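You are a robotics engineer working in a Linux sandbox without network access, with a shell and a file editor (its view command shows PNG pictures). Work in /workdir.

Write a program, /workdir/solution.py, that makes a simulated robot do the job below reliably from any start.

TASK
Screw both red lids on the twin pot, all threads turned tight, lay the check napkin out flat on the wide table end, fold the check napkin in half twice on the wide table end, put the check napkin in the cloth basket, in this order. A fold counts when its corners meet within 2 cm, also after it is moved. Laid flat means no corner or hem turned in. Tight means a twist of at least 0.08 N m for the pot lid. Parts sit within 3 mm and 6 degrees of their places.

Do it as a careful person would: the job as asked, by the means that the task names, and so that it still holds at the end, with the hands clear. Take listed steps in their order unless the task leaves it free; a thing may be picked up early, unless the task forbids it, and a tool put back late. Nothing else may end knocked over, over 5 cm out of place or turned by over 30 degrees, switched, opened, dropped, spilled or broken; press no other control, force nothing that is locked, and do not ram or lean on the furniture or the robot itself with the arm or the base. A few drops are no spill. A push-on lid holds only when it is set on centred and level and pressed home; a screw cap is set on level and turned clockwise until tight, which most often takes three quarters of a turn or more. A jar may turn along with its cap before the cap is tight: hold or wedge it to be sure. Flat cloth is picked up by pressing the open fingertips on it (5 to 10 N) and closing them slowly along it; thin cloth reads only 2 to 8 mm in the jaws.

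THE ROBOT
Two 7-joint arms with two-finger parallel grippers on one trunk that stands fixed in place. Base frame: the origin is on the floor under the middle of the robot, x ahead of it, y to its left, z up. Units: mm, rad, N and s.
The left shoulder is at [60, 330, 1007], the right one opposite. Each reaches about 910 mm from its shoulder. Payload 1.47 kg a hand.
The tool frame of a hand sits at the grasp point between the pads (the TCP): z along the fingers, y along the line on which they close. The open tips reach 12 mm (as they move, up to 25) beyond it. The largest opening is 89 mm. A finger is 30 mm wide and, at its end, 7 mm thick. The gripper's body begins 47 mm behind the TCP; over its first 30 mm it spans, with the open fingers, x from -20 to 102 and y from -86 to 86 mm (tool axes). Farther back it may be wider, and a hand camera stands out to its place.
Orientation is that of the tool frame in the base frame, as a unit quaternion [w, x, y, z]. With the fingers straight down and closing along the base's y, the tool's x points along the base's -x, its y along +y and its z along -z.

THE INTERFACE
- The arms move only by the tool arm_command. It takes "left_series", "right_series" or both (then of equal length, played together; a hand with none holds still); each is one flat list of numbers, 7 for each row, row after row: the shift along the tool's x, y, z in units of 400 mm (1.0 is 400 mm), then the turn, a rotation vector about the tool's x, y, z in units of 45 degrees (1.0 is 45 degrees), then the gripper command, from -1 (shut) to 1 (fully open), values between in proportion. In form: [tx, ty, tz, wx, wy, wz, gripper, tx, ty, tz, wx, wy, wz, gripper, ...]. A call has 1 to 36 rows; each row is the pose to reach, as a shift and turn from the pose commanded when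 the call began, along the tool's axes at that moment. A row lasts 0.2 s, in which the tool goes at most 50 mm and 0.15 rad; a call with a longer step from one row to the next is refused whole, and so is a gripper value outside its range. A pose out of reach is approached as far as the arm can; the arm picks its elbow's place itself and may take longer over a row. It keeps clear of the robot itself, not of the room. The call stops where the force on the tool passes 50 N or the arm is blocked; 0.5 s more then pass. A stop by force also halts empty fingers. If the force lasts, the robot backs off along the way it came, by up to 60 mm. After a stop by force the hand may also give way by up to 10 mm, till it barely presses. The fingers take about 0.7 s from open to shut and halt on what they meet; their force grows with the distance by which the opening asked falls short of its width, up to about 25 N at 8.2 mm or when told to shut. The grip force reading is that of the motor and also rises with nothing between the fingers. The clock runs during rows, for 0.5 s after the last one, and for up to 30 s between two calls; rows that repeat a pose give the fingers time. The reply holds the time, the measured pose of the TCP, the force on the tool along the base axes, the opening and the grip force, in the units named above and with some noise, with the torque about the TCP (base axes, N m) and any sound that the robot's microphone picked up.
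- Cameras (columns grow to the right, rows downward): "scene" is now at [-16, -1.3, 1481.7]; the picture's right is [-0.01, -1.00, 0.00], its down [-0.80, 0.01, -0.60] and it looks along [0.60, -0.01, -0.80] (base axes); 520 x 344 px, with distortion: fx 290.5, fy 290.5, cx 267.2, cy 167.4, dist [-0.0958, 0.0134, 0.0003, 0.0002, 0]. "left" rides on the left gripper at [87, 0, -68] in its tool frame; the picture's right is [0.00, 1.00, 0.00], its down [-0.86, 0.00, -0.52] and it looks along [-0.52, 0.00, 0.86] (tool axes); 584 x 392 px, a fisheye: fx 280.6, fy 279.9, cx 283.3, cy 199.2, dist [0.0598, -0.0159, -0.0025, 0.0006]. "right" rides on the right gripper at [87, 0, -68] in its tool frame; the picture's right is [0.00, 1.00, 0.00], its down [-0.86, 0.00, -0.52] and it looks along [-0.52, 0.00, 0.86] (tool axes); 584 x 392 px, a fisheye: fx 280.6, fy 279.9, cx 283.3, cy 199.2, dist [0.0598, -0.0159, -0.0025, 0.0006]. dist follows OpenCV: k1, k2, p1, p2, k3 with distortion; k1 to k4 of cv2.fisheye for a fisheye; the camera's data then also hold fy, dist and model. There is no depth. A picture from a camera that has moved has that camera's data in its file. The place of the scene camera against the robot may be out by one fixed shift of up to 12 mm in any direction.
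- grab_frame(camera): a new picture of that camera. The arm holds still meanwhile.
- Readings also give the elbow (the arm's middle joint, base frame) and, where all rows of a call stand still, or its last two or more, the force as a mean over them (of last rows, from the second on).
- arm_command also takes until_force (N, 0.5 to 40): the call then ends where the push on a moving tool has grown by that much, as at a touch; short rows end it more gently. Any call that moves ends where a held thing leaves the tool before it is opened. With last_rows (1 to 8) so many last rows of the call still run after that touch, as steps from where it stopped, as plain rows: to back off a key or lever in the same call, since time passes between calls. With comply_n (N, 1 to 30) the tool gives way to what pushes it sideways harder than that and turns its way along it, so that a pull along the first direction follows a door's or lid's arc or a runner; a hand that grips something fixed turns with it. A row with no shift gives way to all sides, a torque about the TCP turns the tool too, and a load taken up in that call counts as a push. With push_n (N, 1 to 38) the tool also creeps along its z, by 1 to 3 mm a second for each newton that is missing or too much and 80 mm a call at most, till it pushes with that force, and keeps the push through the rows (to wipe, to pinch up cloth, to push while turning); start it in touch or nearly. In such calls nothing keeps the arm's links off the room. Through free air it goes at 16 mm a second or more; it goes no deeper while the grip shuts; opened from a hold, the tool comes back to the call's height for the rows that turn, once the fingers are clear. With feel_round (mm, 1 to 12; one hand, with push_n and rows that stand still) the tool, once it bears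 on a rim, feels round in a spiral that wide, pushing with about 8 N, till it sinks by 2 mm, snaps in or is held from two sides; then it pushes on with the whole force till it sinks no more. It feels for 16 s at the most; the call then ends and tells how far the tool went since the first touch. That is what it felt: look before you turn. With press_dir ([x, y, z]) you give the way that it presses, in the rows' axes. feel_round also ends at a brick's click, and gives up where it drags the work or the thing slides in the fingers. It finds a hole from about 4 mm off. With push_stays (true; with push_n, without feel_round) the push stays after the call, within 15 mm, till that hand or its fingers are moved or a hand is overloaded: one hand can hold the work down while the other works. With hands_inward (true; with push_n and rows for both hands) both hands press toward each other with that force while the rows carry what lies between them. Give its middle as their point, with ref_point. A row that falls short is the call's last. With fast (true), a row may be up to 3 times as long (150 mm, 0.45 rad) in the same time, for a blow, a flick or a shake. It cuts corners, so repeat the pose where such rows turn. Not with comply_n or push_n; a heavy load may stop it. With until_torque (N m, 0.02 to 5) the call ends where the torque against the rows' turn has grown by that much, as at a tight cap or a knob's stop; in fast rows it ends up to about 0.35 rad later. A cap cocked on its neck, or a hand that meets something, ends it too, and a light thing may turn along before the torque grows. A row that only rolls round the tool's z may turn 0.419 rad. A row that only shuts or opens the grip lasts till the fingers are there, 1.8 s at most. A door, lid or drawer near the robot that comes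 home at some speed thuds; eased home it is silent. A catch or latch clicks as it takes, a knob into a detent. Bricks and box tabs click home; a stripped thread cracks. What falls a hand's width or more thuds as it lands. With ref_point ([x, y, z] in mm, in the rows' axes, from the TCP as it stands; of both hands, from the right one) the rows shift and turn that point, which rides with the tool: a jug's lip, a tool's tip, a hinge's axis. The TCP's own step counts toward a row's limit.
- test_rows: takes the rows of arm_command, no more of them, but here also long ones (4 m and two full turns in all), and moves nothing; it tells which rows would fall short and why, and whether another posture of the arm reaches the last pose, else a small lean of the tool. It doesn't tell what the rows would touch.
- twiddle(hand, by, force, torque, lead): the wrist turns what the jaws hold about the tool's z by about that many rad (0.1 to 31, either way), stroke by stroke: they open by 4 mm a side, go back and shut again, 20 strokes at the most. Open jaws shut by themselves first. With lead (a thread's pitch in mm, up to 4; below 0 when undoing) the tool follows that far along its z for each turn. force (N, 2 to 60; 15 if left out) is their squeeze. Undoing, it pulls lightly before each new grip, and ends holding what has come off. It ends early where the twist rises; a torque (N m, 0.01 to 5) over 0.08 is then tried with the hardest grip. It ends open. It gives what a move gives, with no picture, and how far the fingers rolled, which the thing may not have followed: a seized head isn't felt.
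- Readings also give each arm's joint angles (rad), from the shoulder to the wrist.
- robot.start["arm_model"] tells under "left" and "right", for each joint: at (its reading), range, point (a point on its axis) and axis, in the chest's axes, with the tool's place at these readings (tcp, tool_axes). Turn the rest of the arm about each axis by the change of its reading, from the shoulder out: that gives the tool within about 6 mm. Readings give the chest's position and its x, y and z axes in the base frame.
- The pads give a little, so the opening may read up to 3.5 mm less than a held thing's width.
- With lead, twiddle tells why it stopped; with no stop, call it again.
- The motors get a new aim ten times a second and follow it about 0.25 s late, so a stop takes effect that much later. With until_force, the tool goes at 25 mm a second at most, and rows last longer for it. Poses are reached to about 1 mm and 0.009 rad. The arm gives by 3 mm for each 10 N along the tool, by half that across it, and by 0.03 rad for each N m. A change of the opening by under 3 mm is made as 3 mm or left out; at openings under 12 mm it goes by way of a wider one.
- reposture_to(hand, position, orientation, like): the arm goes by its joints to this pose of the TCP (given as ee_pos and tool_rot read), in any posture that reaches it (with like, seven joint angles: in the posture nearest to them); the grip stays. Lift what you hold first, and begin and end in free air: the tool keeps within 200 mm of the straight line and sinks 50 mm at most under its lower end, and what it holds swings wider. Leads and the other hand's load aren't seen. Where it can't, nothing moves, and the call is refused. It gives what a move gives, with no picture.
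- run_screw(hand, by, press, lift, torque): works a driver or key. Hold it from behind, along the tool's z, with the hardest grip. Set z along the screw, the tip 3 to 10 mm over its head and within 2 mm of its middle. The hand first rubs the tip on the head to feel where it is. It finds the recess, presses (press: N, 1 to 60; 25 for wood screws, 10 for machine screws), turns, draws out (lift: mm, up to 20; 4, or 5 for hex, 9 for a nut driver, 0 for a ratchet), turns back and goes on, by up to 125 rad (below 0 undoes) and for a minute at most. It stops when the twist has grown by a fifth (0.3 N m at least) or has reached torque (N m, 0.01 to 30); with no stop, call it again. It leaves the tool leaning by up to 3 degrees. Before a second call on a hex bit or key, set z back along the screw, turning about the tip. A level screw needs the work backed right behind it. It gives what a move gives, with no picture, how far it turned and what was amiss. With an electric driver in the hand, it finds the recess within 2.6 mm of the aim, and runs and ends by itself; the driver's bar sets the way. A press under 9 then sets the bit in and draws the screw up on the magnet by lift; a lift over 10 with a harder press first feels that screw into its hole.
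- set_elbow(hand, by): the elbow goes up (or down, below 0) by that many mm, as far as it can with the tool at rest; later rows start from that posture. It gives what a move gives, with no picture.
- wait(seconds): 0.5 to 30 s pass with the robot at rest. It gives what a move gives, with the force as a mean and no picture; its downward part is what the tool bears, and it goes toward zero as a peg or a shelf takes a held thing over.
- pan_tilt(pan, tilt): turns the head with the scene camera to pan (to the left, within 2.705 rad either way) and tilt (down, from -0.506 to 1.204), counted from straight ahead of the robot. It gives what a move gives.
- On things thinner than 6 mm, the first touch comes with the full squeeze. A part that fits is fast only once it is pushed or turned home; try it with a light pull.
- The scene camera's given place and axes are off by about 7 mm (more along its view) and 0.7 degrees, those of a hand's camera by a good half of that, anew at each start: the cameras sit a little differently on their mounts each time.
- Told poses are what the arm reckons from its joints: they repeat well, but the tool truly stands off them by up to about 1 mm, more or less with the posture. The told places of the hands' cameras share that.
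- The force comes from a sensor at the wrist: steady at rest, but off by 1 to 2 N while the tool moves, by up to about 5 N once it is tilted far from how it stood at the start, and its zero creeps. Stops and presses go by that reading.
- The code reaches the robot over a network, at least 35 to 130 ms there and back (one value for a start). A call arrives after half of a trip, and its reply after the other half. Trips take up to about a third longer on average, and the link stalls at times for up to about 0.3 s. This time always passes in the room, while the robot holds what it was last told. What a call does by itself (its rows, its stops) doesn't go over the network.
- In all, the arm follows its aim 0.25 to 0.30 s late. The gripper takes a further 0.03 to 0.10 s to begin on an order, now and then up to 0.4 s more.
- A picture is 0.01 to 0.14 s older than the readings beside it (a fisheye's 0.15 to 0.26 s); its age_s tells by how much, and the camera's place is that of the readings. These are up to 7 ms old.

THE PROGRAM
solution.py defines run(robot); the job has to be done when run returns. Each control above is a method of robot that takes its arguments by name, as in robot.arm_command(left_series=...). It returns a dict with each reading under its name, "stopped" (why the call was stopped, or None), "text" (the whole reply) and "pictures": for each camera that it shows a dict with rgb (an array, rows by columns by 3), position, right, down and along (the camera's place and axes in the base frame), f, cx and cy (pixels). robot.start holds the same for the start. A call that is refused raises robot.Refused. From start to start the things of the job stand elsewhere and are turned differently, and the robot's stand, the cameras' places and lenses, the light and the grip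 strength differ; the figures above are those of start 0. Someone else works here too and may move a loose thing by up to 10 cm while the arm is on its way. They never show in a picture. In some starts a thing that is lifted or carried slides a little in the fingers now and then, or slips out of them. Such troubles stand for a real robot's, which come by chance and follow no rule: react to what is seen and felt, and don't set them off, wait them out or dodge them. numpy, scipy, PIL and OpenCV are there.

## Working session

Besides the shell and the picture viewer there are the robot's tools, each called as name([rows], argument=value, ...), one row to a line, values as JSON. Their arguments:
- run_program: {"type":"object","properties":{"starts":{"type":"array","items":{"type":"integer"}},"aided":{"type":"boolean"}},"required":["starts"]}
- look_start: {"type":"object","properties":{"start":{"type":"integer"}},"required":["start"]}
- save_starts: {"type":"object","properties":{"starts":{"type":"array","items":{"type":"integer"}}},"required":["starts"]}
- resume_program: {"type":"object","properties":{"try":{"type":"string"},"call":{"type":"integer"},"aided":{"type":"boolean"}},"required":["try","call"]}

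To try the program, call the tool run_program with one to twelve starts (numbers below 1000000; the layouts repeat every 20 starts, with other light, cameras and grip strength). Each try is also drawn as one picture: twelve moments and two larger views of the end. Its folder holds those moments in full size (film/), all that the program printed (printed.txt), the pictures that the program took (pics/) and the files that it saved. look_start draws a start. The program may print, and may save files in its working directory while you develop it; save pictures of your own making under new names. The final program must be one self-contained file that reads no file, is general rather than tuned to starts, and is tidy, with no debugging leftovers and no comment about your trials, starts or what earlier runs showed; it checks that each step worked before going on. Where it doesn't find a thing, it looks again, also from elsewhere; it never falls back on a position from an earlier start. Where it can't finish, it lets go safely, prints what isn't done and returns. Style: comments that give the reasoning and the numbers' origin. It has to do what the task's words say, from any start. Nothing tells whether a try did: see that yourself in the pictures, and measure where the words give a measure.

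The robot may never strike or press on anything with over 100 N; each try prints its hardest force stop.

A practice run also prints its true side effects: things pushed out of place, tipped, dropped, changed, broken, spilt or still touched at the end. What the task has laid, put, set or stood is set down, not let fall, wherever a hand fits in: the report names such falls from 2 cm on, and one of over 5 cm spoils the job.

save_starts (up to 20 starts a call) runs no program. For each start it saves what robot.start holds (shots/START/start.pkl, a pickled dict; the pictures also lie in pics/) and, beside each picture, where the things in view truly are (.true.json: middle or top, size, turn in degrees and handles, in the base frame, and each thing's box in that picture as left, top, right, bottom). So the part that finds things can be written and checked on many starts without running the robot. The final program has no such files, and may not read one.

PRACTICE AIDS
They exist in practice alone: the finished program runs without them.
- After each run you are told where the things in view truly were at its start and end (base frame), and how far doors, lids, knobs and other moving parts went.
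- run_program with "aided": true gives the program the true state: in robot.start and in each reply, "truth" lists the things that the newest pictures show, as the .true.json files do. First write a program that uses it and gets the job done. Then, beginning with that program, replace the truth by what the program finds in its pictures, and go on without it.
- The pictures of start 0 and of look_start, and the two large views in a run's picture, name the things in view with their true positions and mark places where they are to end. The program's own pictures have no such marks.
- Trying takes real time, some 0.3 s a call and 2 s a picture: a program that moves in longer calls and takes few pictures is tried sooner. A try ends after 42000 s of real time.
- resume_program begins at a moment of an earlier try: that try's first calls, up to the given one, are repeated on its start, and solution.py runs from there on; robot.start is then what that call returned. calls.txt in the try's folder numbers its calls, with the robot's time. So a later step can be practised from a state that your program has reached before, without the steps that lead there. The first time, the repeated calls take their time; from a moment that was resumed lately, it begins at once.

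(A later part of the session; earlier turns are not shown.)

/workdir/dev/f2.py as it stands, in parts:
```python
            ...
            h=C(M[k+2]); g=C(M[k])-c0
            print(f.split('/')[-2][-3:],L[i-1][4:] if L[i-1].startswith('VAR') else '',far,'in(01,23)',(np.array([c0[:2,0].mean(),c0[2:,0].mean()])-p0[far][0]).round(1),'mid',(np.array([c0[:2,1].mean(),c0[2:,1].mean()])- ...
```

```bash
cd /workdir; python3 dev/f2.py 094 | sort -k2,2 -k1,1 | sed 's/in(01,23)/in/; s/  */ /g'
```

```text
120 V1 L in [20.7 18.7] mid [0.9 2.9] slide [ 7.8 -1.7] gath [7, -15, -16, 9] op 6.1/1.9 1.5/1.9 1.5/1.9 hangdx 58 dz 31 err 120.3 ['48.7']
121 V1 R in [22.6 21.6] mid [ 3.1 -2.4] slide [8.9 1. ] gath [-16, 15, 16, -16] op 3.7/3.1 3.7/1.7 3.7/1.7 hangdx -1 dz 8 err 12.4 ['5.7']
122 V1 L in [17.6 18.1] mid [ 1.1 -4.9] slide [ 6.5 -3.4] gath [-20, 10, 11, -19] op 3.5/3.3 3.5/3.3 3.5/3.3 hangdx 5 dz 9 err 18.0 ['11.2']
123 V1 L in [22. 21.5] mid [-1.2 -0.7] slide [8.7 1.1] gath [-16, 15, 15, -16] op 3.5/3.5 3.2/3.2 3.2/3.2 hangdx 1 dz 3 err 12.4 ['11.1']
126 V1 L in [19.4 18.9] mid [ 2.6 -6.4] slide [ 6.9 -2.3] gath [-21, 9, 16, -20] op 3.6/4.1 2.0/4.1 2.0/4.1 hangdx 10 dz 11 err 35.2 ['21.0']
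127 V1 L in [21.9 21.9] mid [ 3.9 -0.6] slide [ 9. -0.3] gath [-20, 11, 17, -20] op 3.6/5.6 2.0/2.4 2.0/2.4 hangdx 10 dz 2 err 36.1 ['45.4']
129 V1 L in [22. 22.5] mid [6.4 0.4] slide [ 7.4 -1.4] gath [-16, 15, 15, -17] op 3.6/4.7 2.2/1.4 2.2/1.4 hangdx 136 dz 32 err 191.1 ['61.2']
132 V1 L in [20.7 20.7] mid [1.9 1.4] slide [ 6.7 -2.6] gath [-18, 11, 11, -19] op 4.9/2.7 4.6/2.3 4.6/2.3 hangdx 6 dz 5 err 16.7 ['18.5']
135 V1 L in [20.3 21.3] mid [ 1.9 -0.6] slide [ 7. -1.3] gath [-18, 13, 14, -18] op 4.3/4.0 4.0/3.6 4.0/3.6 hangdx 5 dz 4 err 11.8 ['13.5']
136 V1 L in [20.6 22.1] mid [ 0.5 -0.5] slide [ 5.3 -2.5] gath [-18, 13, 13, -18] op 3.6/4.0 3.6/3.6 3.6/3.6 hangdx 7 dz 6 err 8.6 ['3.6']
139 V1 L in [19.8 19.3] mid [-2.8 -1.3] slide [ 6.3 -5.1] gath [10, -21, -22, 11] op 4.1/4.1 2.4/2.4 2.4/2.4 hangdx -5 dz -2 err 21.8 ['10.1']
120 V2 L in [ 7.2 -0.8] mid [-0.4 -3.4] slide [ 7.3 -4. ] gath [-21, 10, 10, -20] op 4.9/4.6 1.9/2.3 1.9/2.3 hangdx -47 dz -21 err 98.7 ['55.2']
121 V2 R in [8. 9.5] mid [-0.1 -1.1] slide [10.5 2.3] gath [-13, 18, 17, -11] op 4.4/5.1 4.1/2.0 4.1/2.0 hangdx 3 dz 4 err 9.9 ['1.3']
122 V2 L in [ 5.3 -9.2] mid [-0.7 -7.2] slide [ 6.2 -2.2] gath [-26, 11, 11, -22] op 3.5/1.5 2.0/1.5 2.0/1.5 hangdx -109 dz -26 err 167.3 ['71.6']
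123 V2 L in [8.2 8.7] mid [-4.5 -3.5] slide [ 8.9 -5.8] gath [-20, 12, 11, -20] op 3.2/3.5 2.9/3.5 2.9/3.5 hangdx 4 dz 4 err 8.7 ['6.7']
126 V2 L in [5.8 4.8] mid [ 2.6 -6.4] slide [ 8.6 -1.9] gath [-16, 14, 14, -16] op 2.8/5.6 2.4/2.4 2.4/2.4 hangdx 44 dz 26 err 66.1 ['48.9']
127 V2 L in [8. 7.5] mid [1.4 0.4] slide [ 7.9 -4.8] gath [-23, 10, 10, -23] op 2.0/2.4 2.0/2.4 2.0/2.4 hangdx 53 dz 28 err 89.5 ['47.5']
129 V2 L in [8.1 7.6] mid [ 4.4 -2.1] slide [ 7.4 -0.6] gath [-16, 13, 13, -15] op 4.0/3.6 4.0/2.9 4.0/2.9 hangdx 0 dz 6 err 13.3 ['6.7']
132 V2 L in [ 9.2 10.2] mid [ 0.3 -0.7] slide [ 8.3 -5.3] gath [-20, 11, 12, -20] op 4.9/2.7 2.3/2.3 2.3/2.3 hangdx 2 dz 3 err 10.5 ['6.7']
135 V2 L in [11.7 -2.3] mid [ 2. -4.] slide [ 8.3 -2.7] gath [-18, 11, 14, -18] op 5.2/4.3 2.9/3.2 2.9/3.2 hangdx -9 dz -5 err 22.4 ['16.2']
136 V2 L in [8.9 8.9] mid [ 2.8 -0.2] slide [ 5.2 -2.4] gath [-16, 11, 13, -17] op 5.0/4.0 4.3/4.0 4.3/4.0 hangdx 3 dz 6 err 13.2 ['1.9']
139 V2 L in [6.9 5.9] mid [ 2.3 -3.2] slide [ 7.4 -1.9] gath [-18, 14, 14, -18] op 3.2/4.4 2.7/3.6 2.7/3.6 hangdx -2 dz 4 err 14.0 ['1.6']
```

```bash
cd /workdir; ls; ls dev; wc -l src/*
```

```text
dev
pics
runs
shots
solution.py
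src
start0
after.py
arm.py
base.py
blunt.py
both.sh
build.sh
c1.py
c2.py
cal.py
cal2.py
chk1.py
chk2.py
col.py
corn.py
corn2.py
curl.py
e1.py
e10.py
e2.py
e3.py
e4.py
e5.py
e6.py
e7.py
e8.py
e9.py
ed.py
elbow.py
f2.py
fan.py
fl.py
full.py
hook.py
i1.py
k1.py
k2.py
k3.py
k4.py
k5.py
k6.py
l1.py
lag.py
lg.sh
lg2.sh
lib.py
mk.sh
mont.py
n1.py
n2.py
n3.py
n4.py
n5.py
p1.py
p2.py
ph.py
pv.py
q1.py
q10.py
q11.py
q12.py
q13.py
q14.py
q15.py
q16.py
q17.py
q2.py
q3.py
q4.py
q5.py
q6.py
q7.py
q8.py
q9.py
ql.sh
raw.py
rb.sh
s1.py
sc.py
snap.py
snap2.py
src_056
src_090
step.sh
sv.py
sv2.py
t.py
top.sh
tr1.py
v.py
z.py
z2.py
z3.py
   69 src/10_head.py
  188 src/20_camera.py
  255 src/30_body.py
  107 src/35_survey.py
  137 src/40_lidvision.py
  162 src/45_lids.py
  144 src/50_napvision.py
  382 src/60_spread.py
  147 src/70_fold.py
   78 src/80_basket.py
   66 src/90_main.py
 1735 total
```

```bash
cd /workdir; cat src/10_head* src/30_body* src/90_main*
```

```text
"""Screw the lids on the twin pot, then spread, fold and put away the check napkin.

Lengths are mm, angles degrees unless named otherwise; places are in the base frame.
"""
from contextlib import suppress
from copy import copy
from dataclasses import dataclass, replace
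from itertools import combinations, permutations, product

import cv2
import numpy as np
from scipy import ndimage
from scipy.optimize import least_squares
from scipy.spatial.transform import Rotation

# Sizes of the furniture and the things, as measured. Their places are always looked for.
TABLE_Z = 720.0                    # height of the table top
TABLE_DEPTH = 360.0                # of the wide table end, front to back
TRAY_FLOOR, TRAY_HEIGHT = 4.0, 12.0
LID_RADIUS, LID_HEIGHT = 29.0, 14.0
RIM_RADIUS = 24.4                  # middle of the thin rim of a pot's neck
RIM_Z = TABLE_Z + TRAY_FLOOR + 70.0
NECK_SPACING = 82.0
BASKET_SIZE, BASKET_HEIGHT, BASKET_FLOOR = np.array([260.0, 200.0]), 35.0, 4.0
LONG, SHORT = 410.0, 273.0         # the napkin's hems
CHECK = 30.3                       # its pattern's period
MIDDLE_OFF_WHITE = 6.1             # from the middle of a white stripe to the napkin's
DIAGONAL = float(np.hypot(LONG, SHORT))

# The robot.
SIDE = {"left": 1, "right": -1}    # sign of y on that hand's side
OTHER = {"left": "right", "right": "left"}
OPEN = 89.0
TIP = 25.0                         # shut fingertips lie this far past the TCP
FINGER_WIDTH, FINGER_THICKNESS = 30.0, 7.0


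class Setback(Exception):
    """A step did not work; the caller looks again and retries."""


def unit(vector):
    vector = np.asarray(vector, float)
    return vector / np.linalg.norm(vector)


def heading(angle):
    """Level unit vector(s) at that angle from the base's x."""
    angle = np.radians(angle)
    return np.stack([np.cos(angle), np.sin(angle)], -1)


def bearing(vector):
    return float(np.degrees(np.arctan2(vector[1], vector[0])))


def across(vector):
    """The level vector a quarter turn to the left."""
    return np.array([-vector[1], vector[0]])


def distance(a, b):
    return float(np.linalg.norm(np.subtract(a, b)))


def above(place, height):
    """The point that high over the table top."""
    return np.array([place[0], place[1], TABLE_Z + height])


# ---------------------------------------------------------------- the arms

FINGERS_DOWN = Rotation.from_euler("y", 180, degrees=True)
ROW_SHIFT, ROW_TURN, ROW_ROLL, CALL_ROWS = 45.0, 7.8, 22.0, 36    # a little under the interface's limits
WRIST_BEHIND, WRIST_ASIDE = 247.0, 76.0    # the wrist's centre from the TCP, by the arm model
WRIST_REACH = 625.0                        # the straight arm has 649; the rest keeps the elbow bent


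@dataclass(frozen=True)
class Pose:
    """Where a hand's fingertips are, and how it is turned and opened.

    At yaw 180 the jaws close along y and the camera is on the far side; the last joint allows
    about 175 degrees either way of the arm's bearing plus 180, so yaw isn't wrapped. lean is a
    level vector: how many degrees the fingers point that way off straight down."""
    tip: np.ndarray
    yaw: float = 180.0
    lean: tuple = (0.0, 0.0)
    opening: float = 0.0

    @property
    def rotation(self):
        swing = Rotation.from_rotvec([self.lean[1], -self.lean[0], 0], degrees=True)
        return swing * Rotation.from_euler("z", self.yaw, degrees=True) * FINGERS_DOWN

    @property
    def tcp(self):
        return self.tip - self.rotation.apply([0, 0, TIP])

    def shifted(self, by):
        return replace(self, tip=self.tip + by)

    def toward(self, goal, share):
        def mix(a, b):
            return np.add(a, share * np.subtract(b, a))
        return Pose(mix(self.tip, goal.tip), float(mix(self.yaw, goal.yaw)), mix(self.lean, goal.lean),
                    float(mix(self.opening, goal.opening)))


def drawn_back(opening):
    """By how much open fingertips fall short of TIP: they swing on links of 55 mm."""
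    return 55 - np.sqrt(55 ** 2 - (opening / 2 - 9) ** 2)


def shoulder(hand):
    return np.array([60.0, 330.0 * SIDE[hand], 1007.0])


def parked(hand):
    """To the side, out of the other hand's and the head's way."""
    return Pose(above((350, 440 * SIDE[hand]), 240), opening=OPEN)


def arm_bearing(hand, place):
    return bearing(np.subtract(place[:2], shoulder(hand)[:2]))


def within_reach(hand, pose):
    along = pose.rotation.apply([0, 0, 1])
    offset = pose.tcp - WRIST_BEHIND * along - shoulder(hand)
    aside = np.linalg.norm(np.cross(offset, along)) - WRIST_ASIDE
    return np.hypot(offset @ along, aside) <= WRIST_REACH


def leaning(hand, pose, direction=None):
    """The pose, leant along direction (else away from the shoulder) just enough to be reached."""
    direction = heading(arm_bearing(hand, pose.tip)) if direction is None else np.asarray(direction)
    for extra in range(0, 66, 2):
        leant = replace(pose, lean=np.add(pose.lean, extra * direction))
        if within_reach(hand, leant):
            return leant
    raise Setback("out of the arm's reach")


def jaw_yaw(closing, near):
    """Of the yaws at which the jaws close along that level vector, the one next to near."""
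    yaw = bearing(closing) - 90
    return yaw + 180 * round((near - yaw) / 180)


class Body:
    """The robot in terms of fingertip poses, with its latest readings."""

    def __init__(self, robot):
        self.robot = robot
        self.readings = dict(robot.start)
        self.asked = {hand: min(self.opening(hand), OPEN) for hand in SIDE}
        self.mount = {hand: np.zeros(6) for hand in SIDE}
        self.mount_fit = {hand: 0.0 for hand in SIDE}
        for hand in SIDE:
            if hand in robot.start["pictures"]:
                self.calibrate(hand, robot.start["pictures"][hand])

    def opening(self, hand):
        return self.readings[hand + "_opening"]

    def force(self, hand):
        return np.array(self.readings[hand + "_ft_force"])

    def twist(self, hand):
        """Torque that resists a clockwise turn about the vertical, N m."""
        return self.readings[hand + "_ft_torque"][2]

    def pose(self, hand):
        w, *xyz = self.readings[hand + "_tool_rot"]
        rotation = Rotation.from_quat([*xyz, w])
        along = rotation.apply([0, 0, 1])
        level = max(np.hypot(*along[:2]), 1e-9)
        lean = along[:2] / level * np.degrees(np.arctan2(level, -along[2]))
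        tip = np.array(self.readings[hand + "_ee_pos"]) + TIP * along
        yaw = np.degrees((Pose(tip, 0.0, lean).rotation.inv() * rotation).as_rotvec() @ [0, 0, -1])
        # The last joint tells which full turn the yaw is in.
        rough = arm_bearing(hand, tip) + 180 + SIDE[hand] * np.degrees(self.readings[hand + "_joint angles"][6])
        return Pose(tip, yaw + 360 * round((rough - yaw) / 360), lean, self.asked[hand])

    def move(self, paths, step=ROW_SHIFT, rows=1, rest=0, **options):
        """Take each hand through its list of poses, in step with the other.

        A leg has at least rows rows of at most step mm; rest rows then stand still. Returns whether
        a stop asked for in options came; any other stop is a Setback."""
        last = {hand: self.pose(hand) for hand in paths}
        series = {hand: [] for hand in paths}
        for leg in zip(*paths.values()):
            goals = dict(zip(paths, leg))
            count = max(rows, *(self.rows_needed(last[hand], goals[hand], step) for hand in paths))
            for hand in paths:
                series[hand] += [last[hand].toward(goals[hand], (i + 1) / count) for i in range(count)]
            last = goals
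        for hand in paths:
            series[hand] += [last[hand]] * rest
        for first in range(0, len(next(iter(series.values()))), CALL_ROWS):
            parts = {hand: poses[first:first + CALL_ROWS] for hand, poses in series.items()}
            stopped = self.send(parts, options)
            if stopped and "asked" in stopped:
                return True
            if stopped:
                raise Setback(stopped)
        return False

    @staticmethod
    def rows_needed(start, goal, step):
        shift, tilt = distance(start.tip, goal.tip), distance(start.lean, goal.lean)
        only_rolls = shift == 0 and tilt == 0
        turn = (abs(goal.yaw - start.yaw) + tilt) / (ROW_ROLL if only_rolls else ROW_TURN)
        return int(np.ceil(max(shift / step, turn)))

    def send(self, series, options):
        """One call of arm_command, its rows counted from where the tools stand."""
        arguments = {}
        for hand, poses in series.items():
            start = self.pose(hand)
            back = start.rotation.inv()
            rows = [[*back.apply(pose.tcp - start.tcp) / 400, *(back * pose.rotation).as_rotvec() / (np.pi / 4),
                     np.clip(2 * pose.opening / OPEN - 1, -1, 1)] for pose in poses]
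            arguments[hand + "_series"] = np.round(rows, 6).ravel().tolist()
        try:
            reply = self.robot.arm_command(**arguments, **options)
        except self.robot.Refused as refusal:
            raise Setback(str(refusal)) from refusal
        self.readings.update(reply)
        self.asked.update({hand: poses[-1].opening for hand, poses in series.items()})
        if "out of reach" in reply["text"] and not reply["stopped"] and any(
                distance(self.pose(hand).tip, poses[-1].tip) > 12 for hand, poses in series.items()):
            for hand in series:
                self.straighten(hand)
            return "the arm fell short"
        return reply["stopped"]

    def go(self, hand, *poses, **how):
        return self.move({hand: poses}, **how)

    def grip(self, hands, opening, **how):
        """Change the opening where the hands stand."""
        self.move({hand: [replace(self.pose(hand), opening=opening)] for hand in hands}, **how)

    def way_to(self, hand, goal):
        """Straight up from the table first, then on to the goal."""
        pose = self.pose(hand)
        return [leaning(hand, replace(pose, tip=above(pose.tip, max(pose.tip[2] - TABLE_Z, 110)))), goal]

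    def park(self, *hands):
        paths = {hand: self.way_to(hand, parked(hand)) for hand in hands
                 if distance(self.pose(hand).tip, parked(hand).tip) > 20 or self.opening(hand) < OPEN - 2}
        if paths:
            self.move(paths)
        for hand in hands:
            self.straighten(hand)

    def reposture(self, hand, pose, like):
        """Go to a pose in free air by the joints, in the posture nearest to like; if refused, stay."""
        with suppress(self.robot.Refused):
            self.readings.update(self.robot.reposture_to(
                hand=hand, position=pose.tcp.tolist(), orientation=np.roll(pose.rotation.as_quat(), 1).tolist(),
                like=[float(angle) for angle in like]))

    def straighten(self, hand, limit=0.7):
        """Bring the elbow back over the line from shoulder to hand.

        Row by row the elbow wanders sideways, till the first joint would meet its end."""
        joints, pose = self.readings[hand + "_joint angles"], self.pose(hand)
        if abs(joints[2]) > limit:
            turn = arm_bearing(hand, pose.tip)
            first, last = SIDE[hand] * np.radians([-turn, pose.yaw - turn - 180])
            self.reposture(hand, pose, [first, 0.2, 0.0, joints[3], 0.0, 1.2, last])

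    def picture(self, camera):
        return self.robot.grab_frame(camera=camera)["pictures"][camera]

    def calibrate(self, hand, picture):
        """Keep the best fit of the camera's mount; a finger before a dark ground fits badly."""
        if self.mount_fit[hand] < 0.9 and self.opening(hand) > OPEN - 2:
            error, fit = mount_error(picture, self.opening(hand))
            if fit > max(self.mount_fit[hand], 0.5):
                self.mount[hand], self.mount_fit[hand] = error, fit

    def look(self, hand):
        """The hand camera's view, placed by the calibrated mount, with the fingers masked out."""
        picture = self.picture(hand)
        self.calibrate(hand, picture)
        local = mounted_view(picture, self.mount[hand])
        tool = View(picture).axes.T @ MOUNT_AXES
        view = View(picture, self.readings[hand + "_ee_pos"] + tool @ local.place, local.axes @ tool.T)
        half = self.opening(hand) / 2
        end = TIP + 1 - drawn_back(2 * half)
        for side in (1, -1):
            corners = [(x, side * (half + y), z) for x in (-18, 18)
                       for y, z in ((-1, end), (11, end), (17, end - 16), (-1, -45), (50, -45))]
            cv2.fillConvexPoly(view.clear, cv2.convexHull(local.project(corners).astype(np.int32)), 0)
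        return view

    def viewpoint(self, hand, target, height, yaw=180.0, lean=0.0):
        """A pose whose camera is that high over the target and has it in the picture's clear part.

        The fingers hide what lies over 11 degrees below the optical axis, so the target goes 12 above."""
        for extra in range(0, 60, 4):
            pose = Pose(np.zeros(3), yaw, lean * -heading(yaw) + extra * heading(arm_bearing(hand, target)), OPEN)
            sight = pose.rotation.apply(Rotation.from_euler("y", 12 - MOUNT_PITCH, degrees=True).apply([0, 0, 1]))
            camera = target + sight * height / sight[2]
            pose = pose.shifted(camera - pose.tcp - pose.rotation.apply(MOUNT_PLACE))
            if within_reach(hand, pose):
                return pose
        raise Setback("no viewpoint within reach")

    def look_at(self, hand, target, height, yaw=180.0, lean=0.0, alone=False):
        """A view of the target from a viewpoint; if alone, the other hand parks meanwhile."""
        paths = {hand: self.way_to(hand, self.viewpoint(hand, target, height, yaw, lean))}
        if alone:
            paths[OTHER[hand]] = self.way_to(OTHER[hand], parked(OTHER[hand]))
        # Two rows of rest: the arm lags 0.3 s and the picture another 0.25 s.
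        self.move(paths, rest=2)
        view = self.look(hand)
        for moved in paths:
            self.straighten(moved)
        return view


# ---------------------------------------------------------------- the job

ROUNDS = 5
# The task allows 20 mm between the corners; the rest is for what the pictures don't tell.
STRIP_LIMIT, PACKET_LIMIT = 15.0, 16.0


def find_layout(body):
    """The table as the head sees it, else as a hand does. The head ends looking at the table."""
    layout = Layout()
    body.park(*SIDE)
    body.robot.pan_tilt(pan=0.0, tilt=0.92)
    for camera in ("scene", *SIDE):
        with suppress(Setback):
            view = (View(body.picture(camera)) if camera == "scene"
                    else body.look_at(camera, above((600, 0), 0), 480, lean=24, alone=True))
            layout.survey(view, (620, 0), (380, 850))
            return layout
    raise Setback("the table with the tray and the basket is not in view")


def require(what, error, limit):
    if error > limit:
        raise Setback(f"{what} the corners lie some {error:.0f} mm apart")


def stow_napkin(body, layout, slack):
    """One round from spreading to the basket, with every result measured."""
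    fold_lengthwise(body, layout, smooth(body, layout, spread(body, layout)))
    strip = measure(body, layout.spot(NEAR_HEM + SHORT / 4))
    require("after the first fold", strip_error(strip), STRIP_LIMIT + slack)
    fold_crosswise(body, layout, strip)
    packet = measure(body, layout.spot(NEAR_HEM + SHORT / 4, 70))
    require("after the second fold", packet_error(packet), PACKET_LIMIT + slack)
    packet = measure(body, put_in_basket(body, layout, packet), BASKET_FLOOR + 2)
    if min(depth_in(layout.basket, corner) for corner in packet) < -5:
        raise Setback("the napkin doesn't lie inside the basket")
    require("in the basket", packet_error(packet), PACKET_LIMIT + 3 + slack)


def do_napkin(body, layout):
    overview(body, layout)
    make_room(body, layout)
    for done in range(ROUNDS):
        try:
            # Each round is a little less strict, since a near miss is likelier to count than not.
            return stow_napkin(body, layout, slack=1.5 * done)
        except Setback as setback:
            recover(body, layout, setback)
    raise Setback("no round came out right")


def run(robot):
    body, undone = Body(robot), ["screwing the lids on", "folding the napkin into the basket"]
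    try:
        layout = find_layout(body)
        for step in (screw_lids, do_napkin):
            step(body, layout)
            undone.pop(0)
        print("done")
    except Setback as setback:
        print(f"not done: {'; '.join(undone)} ({setback})")
    with suppress(Setback):
        body.park(*SIDE)
```

```bash
cd /workdir; cat src/70_fold*
```

```text
# ---------------------------------------------------------------- folding

# A pinch raises a crest. Pinched at both ends of its middle line and lifted, the napkin hangs
# doubled with its corners level, and drawn out along the table it lies folded.

DRAG = 60.0          # a lay is this much longer than what hangs
FAR_IN, NEAR_IN, FAR_LEAN, NEAR_MORE, FORCE = 24, 20, 11, 11, 16


def measure(body, near, floor=0.0):
    """The corners of the folded napkin near that place, seen from as nearly overhead as can be."""
    return mean_corners(two_views(body, near, 380, 16, floor))


def lean_needed(*poses):
    """How far ahead hands must lean to reach all of these poses, each a dict by hand."""
    for extra in range(0, 60, 2):
        if all(within_reach(hand, leant(pose, extra)) for pair in poses for hand, pose in pair.items()):
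            return extra
    return np.inf


def leant(pose, extra):
    return replace(pose, lean=np.add(pose.lean, extra * AHEAD))


def in_step(poses):
    """The poses, all leant ahead as far as the farthest needs, so that the hands keep their distance."""
    extra = lean_needed(poses)
    if extra == np.inf:
        raise Setback("out of the arms' reach")
    return {hand: leant(pose, extra) for hand, pose in poses.items()}


def follow(body, legs, **how):
    legs = [in_step(leg) for leg in legs]
    body.move({hand: [leg[hand] for leg in legs] for hand in legs[0]}, **how)


def carry(body, grips, stations, **how):
    """Take the hands from their grips through stations of (level shift, height, further lean)."""
    follow(body, [{hand: Pose(above(pose.tip[:2] + shift, height), pose.yaw, np.add(pose.lean, lean))
                   for hand, pose in grips.items()} for shift, height, lean in stations], **how)
    check_held(body, *grips)


def press_crest(body, hands, floor, onward):
    """Let go of the standing crest, and press it over onward with the shut fingers.

    While it stands the layers go round a bend, which leaves each 5 mm shorter than the one above."""
    body.grip(hands, 15)
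    poses = {hand: body.pose(hand) for hand in hands}
    follow(body, [{hand: pose.shifted(pose.rotation.apply([0, 0, -26])) for hand, pose in poses.items()}], step=9)
    for ahead, height, step in ((-14, 30, 9), (14, 3, 6), (14, 80, 25)):
        follow(body, [{hand: Pose(above(pose.tip[:2] + ahead * onward, floor + height), pose.yaw, pose.lean)
                       for hand, pose in poses.items()}], step=step)


def lay_doubled(body, grips, length, start, direction, lean):
    """Lift the crest till the halves of that length of cloth hang, shift it by start and lay it out that way."""
    depth, raised = (length - PINCH) / 2, max(pose.tip[2] for pose in grips.values()) - TABLE_Z
    carry(body, grips, [(0, raised + depth + 28, 0), (start, raised + depth + 24, 0)], step=25, rest=2)
    # Hems that land steeply buckle and tuck under, so they graze the table at 1 in 2 and bend back.
    # In the end they slide, which draws all layers taut.
    carry(body, grips, [(start + share * (depth + DRAG) * direction, raised + height, -share ** 2 * lean * direction)
                        for share, height in ((0.22, depth - 10), (0.43, depth - 42), (0.85, depth / 5), (1, 6 + lean / 5))],
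          step=16)
    press_crest(body, grips, raised, direction)


def fold_lengthwise(body, layout, corners):
    """Fold the flat napkin into a strip that lies along the table's front edge."""
    near_left, near_right, far_right, far_left = corners
    ends = {"left": (near_left + far_left) / 2, "right": (near_right + far_right) / 2}
    along = unit(ends["left"] - ends["right"])
    grips = {hand: pinch_pose(layout, hand, end - 22 * SIDE[hand] * along, across(along))
             for hand, end in ends.items()}
    pinch(body, grips)
    start = (layout.front + NEAR_HEM + SHORT / 2 + DRAG - corners[:, 0].mean()) * AHEAD
    lay_doubled(body, grips, SHORT, start, across(along), 15)


def plan_crosswise(layout, hems, crest, along):
    """The grips for the second fold and the y at which its lay starts, with the least lean that reaches.

    The hands stand one behind the other, their cameras turned outward. The near one leans out of
    the far one's way; the arms aren't mirror images, so the left one has to lean more."""
    def grips(far, lean, shift=0.0, height=0.0):
        rows = ((far, hems - FAR_IN * outward, 0, lean),
                (OTHER[far], crest + NEAR_IN * outward, 180 * SIDE[far], lean + NEAR_MORE + 7 * (far == "right")))
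        return {hand: Pose(above(place + shift * LEFTWARD, height + FINGER_WIDTH / 2 * np.sin(np.radians(tilt))),
                           jaw_yaw(along, 180) + turn, tilt * outward, PINCH) for hand, place, turn, tilt in rows}

    # The lay is 250 long, the crest falls 25 onward, and fingers that take it need 45 to the basket.
    outward, middle, options = -across(along), layout.spot(0)[1], []
    for far in SIDE:
        for start in np.arange(middle + layout.gap / 2 - 320, middle - layout.gap / 2 + 15, -10):
            extra = lean_needed(*(grips(far, FAR_LEAN, y - hems[1], height)
                                  for y, height in ((hems[1], 215), (start, 215), (start + 250, 6))))
            # Among equals, the arms stay farthest apart where the lay is centred a little to the far hand's side.
            options.append((extra + 10 * (far == "right") + abs(start + 125 - 75 * SIDE[far]) / 100, far, extra, start))
    _, far, extra, start = min(options, default=(0, "", np.inf, 0))
    if extra > 20:
        raise Setback("no room or reach for the second fold")
    return grips(far, FAR_LEAN + extra), start


def fold_crosswise(body, layout, corners):
    """Fold the strip in half.

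    A light, flat pinch takes the upper layer alone. The leaning fingers bear on their heels,
    and pressed hard these drive the lower layer too."""
    near_left, near_right, far_right, far_left = corners
    along = unit(near_left + far_left - near_right - far_right)
    hems, crest = (far_left + far_right) / 2, (near_left + near_right) / 2
    grips, start = plan_crosswise(layout, hems, crest, along)
    body.move({hand: [leaning(hand, pose.shifted([0, 150 * SIDE[hand], 130]))] for hand, pose in grips.items()})
    for hand in SIDE:
        body.straighten(hand, 0.2)    # or the forearms may meet
    body.move({hand: [leaning(hand, pose.shifted([0, 0, height])) for height in (100, 45)] for hand, pose in grips.items()}, rest=2)
    # Each degree by which the grips' line is askew parts the corners by 6 mm, so each hand
    # centres itself on the checks under it.
    for (hand, pose), outward, depth in zip(grips.items(), (-across(along), across(along)), (FAR_IN, NEAR_IN)):
        strip, place = Napkin(Plan(body.look(hand), pose.tip, 90)), pose.tip[:2]
        grips[hand] = pose.shifted([*strip.to_middle(place, along) * along + (strip.to_edge(place, outward) - depth) * outward, 0])
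    pinch(body, grips, force=FORCE)
    lay_doubled(body, grips, LONG, (start - hems[1]) * LEFTWARD, along, 0)
    part_hands(body, *SIDE)


# A fold's outline is as much too large as its layers lie askew. With the corners met, the round
# crests make it this large:
STRIP_WIDTH, PACKET_LENGTH = SHORT / 2 + 2, LONG / 2 + 6


def strip_error(corners):
    """How far apart the corners lie after the first fold, whose crest is the near side."""
    near, right, far, left = side_lengths(corners)
    return float(np.hypot(2 * (max(left, right) - STRIP_WIDTH), far - near - 6))


def packet_error(corners):
    """How far apart the corners lie after the second fold, whose crest is the left side."""
    near, right, far, left = side_lengths(corners)
    return float(np.hypot(2 * (far - PACKET_LENGTH), 1.4 * (right - STRIP_WIDTH)))
```

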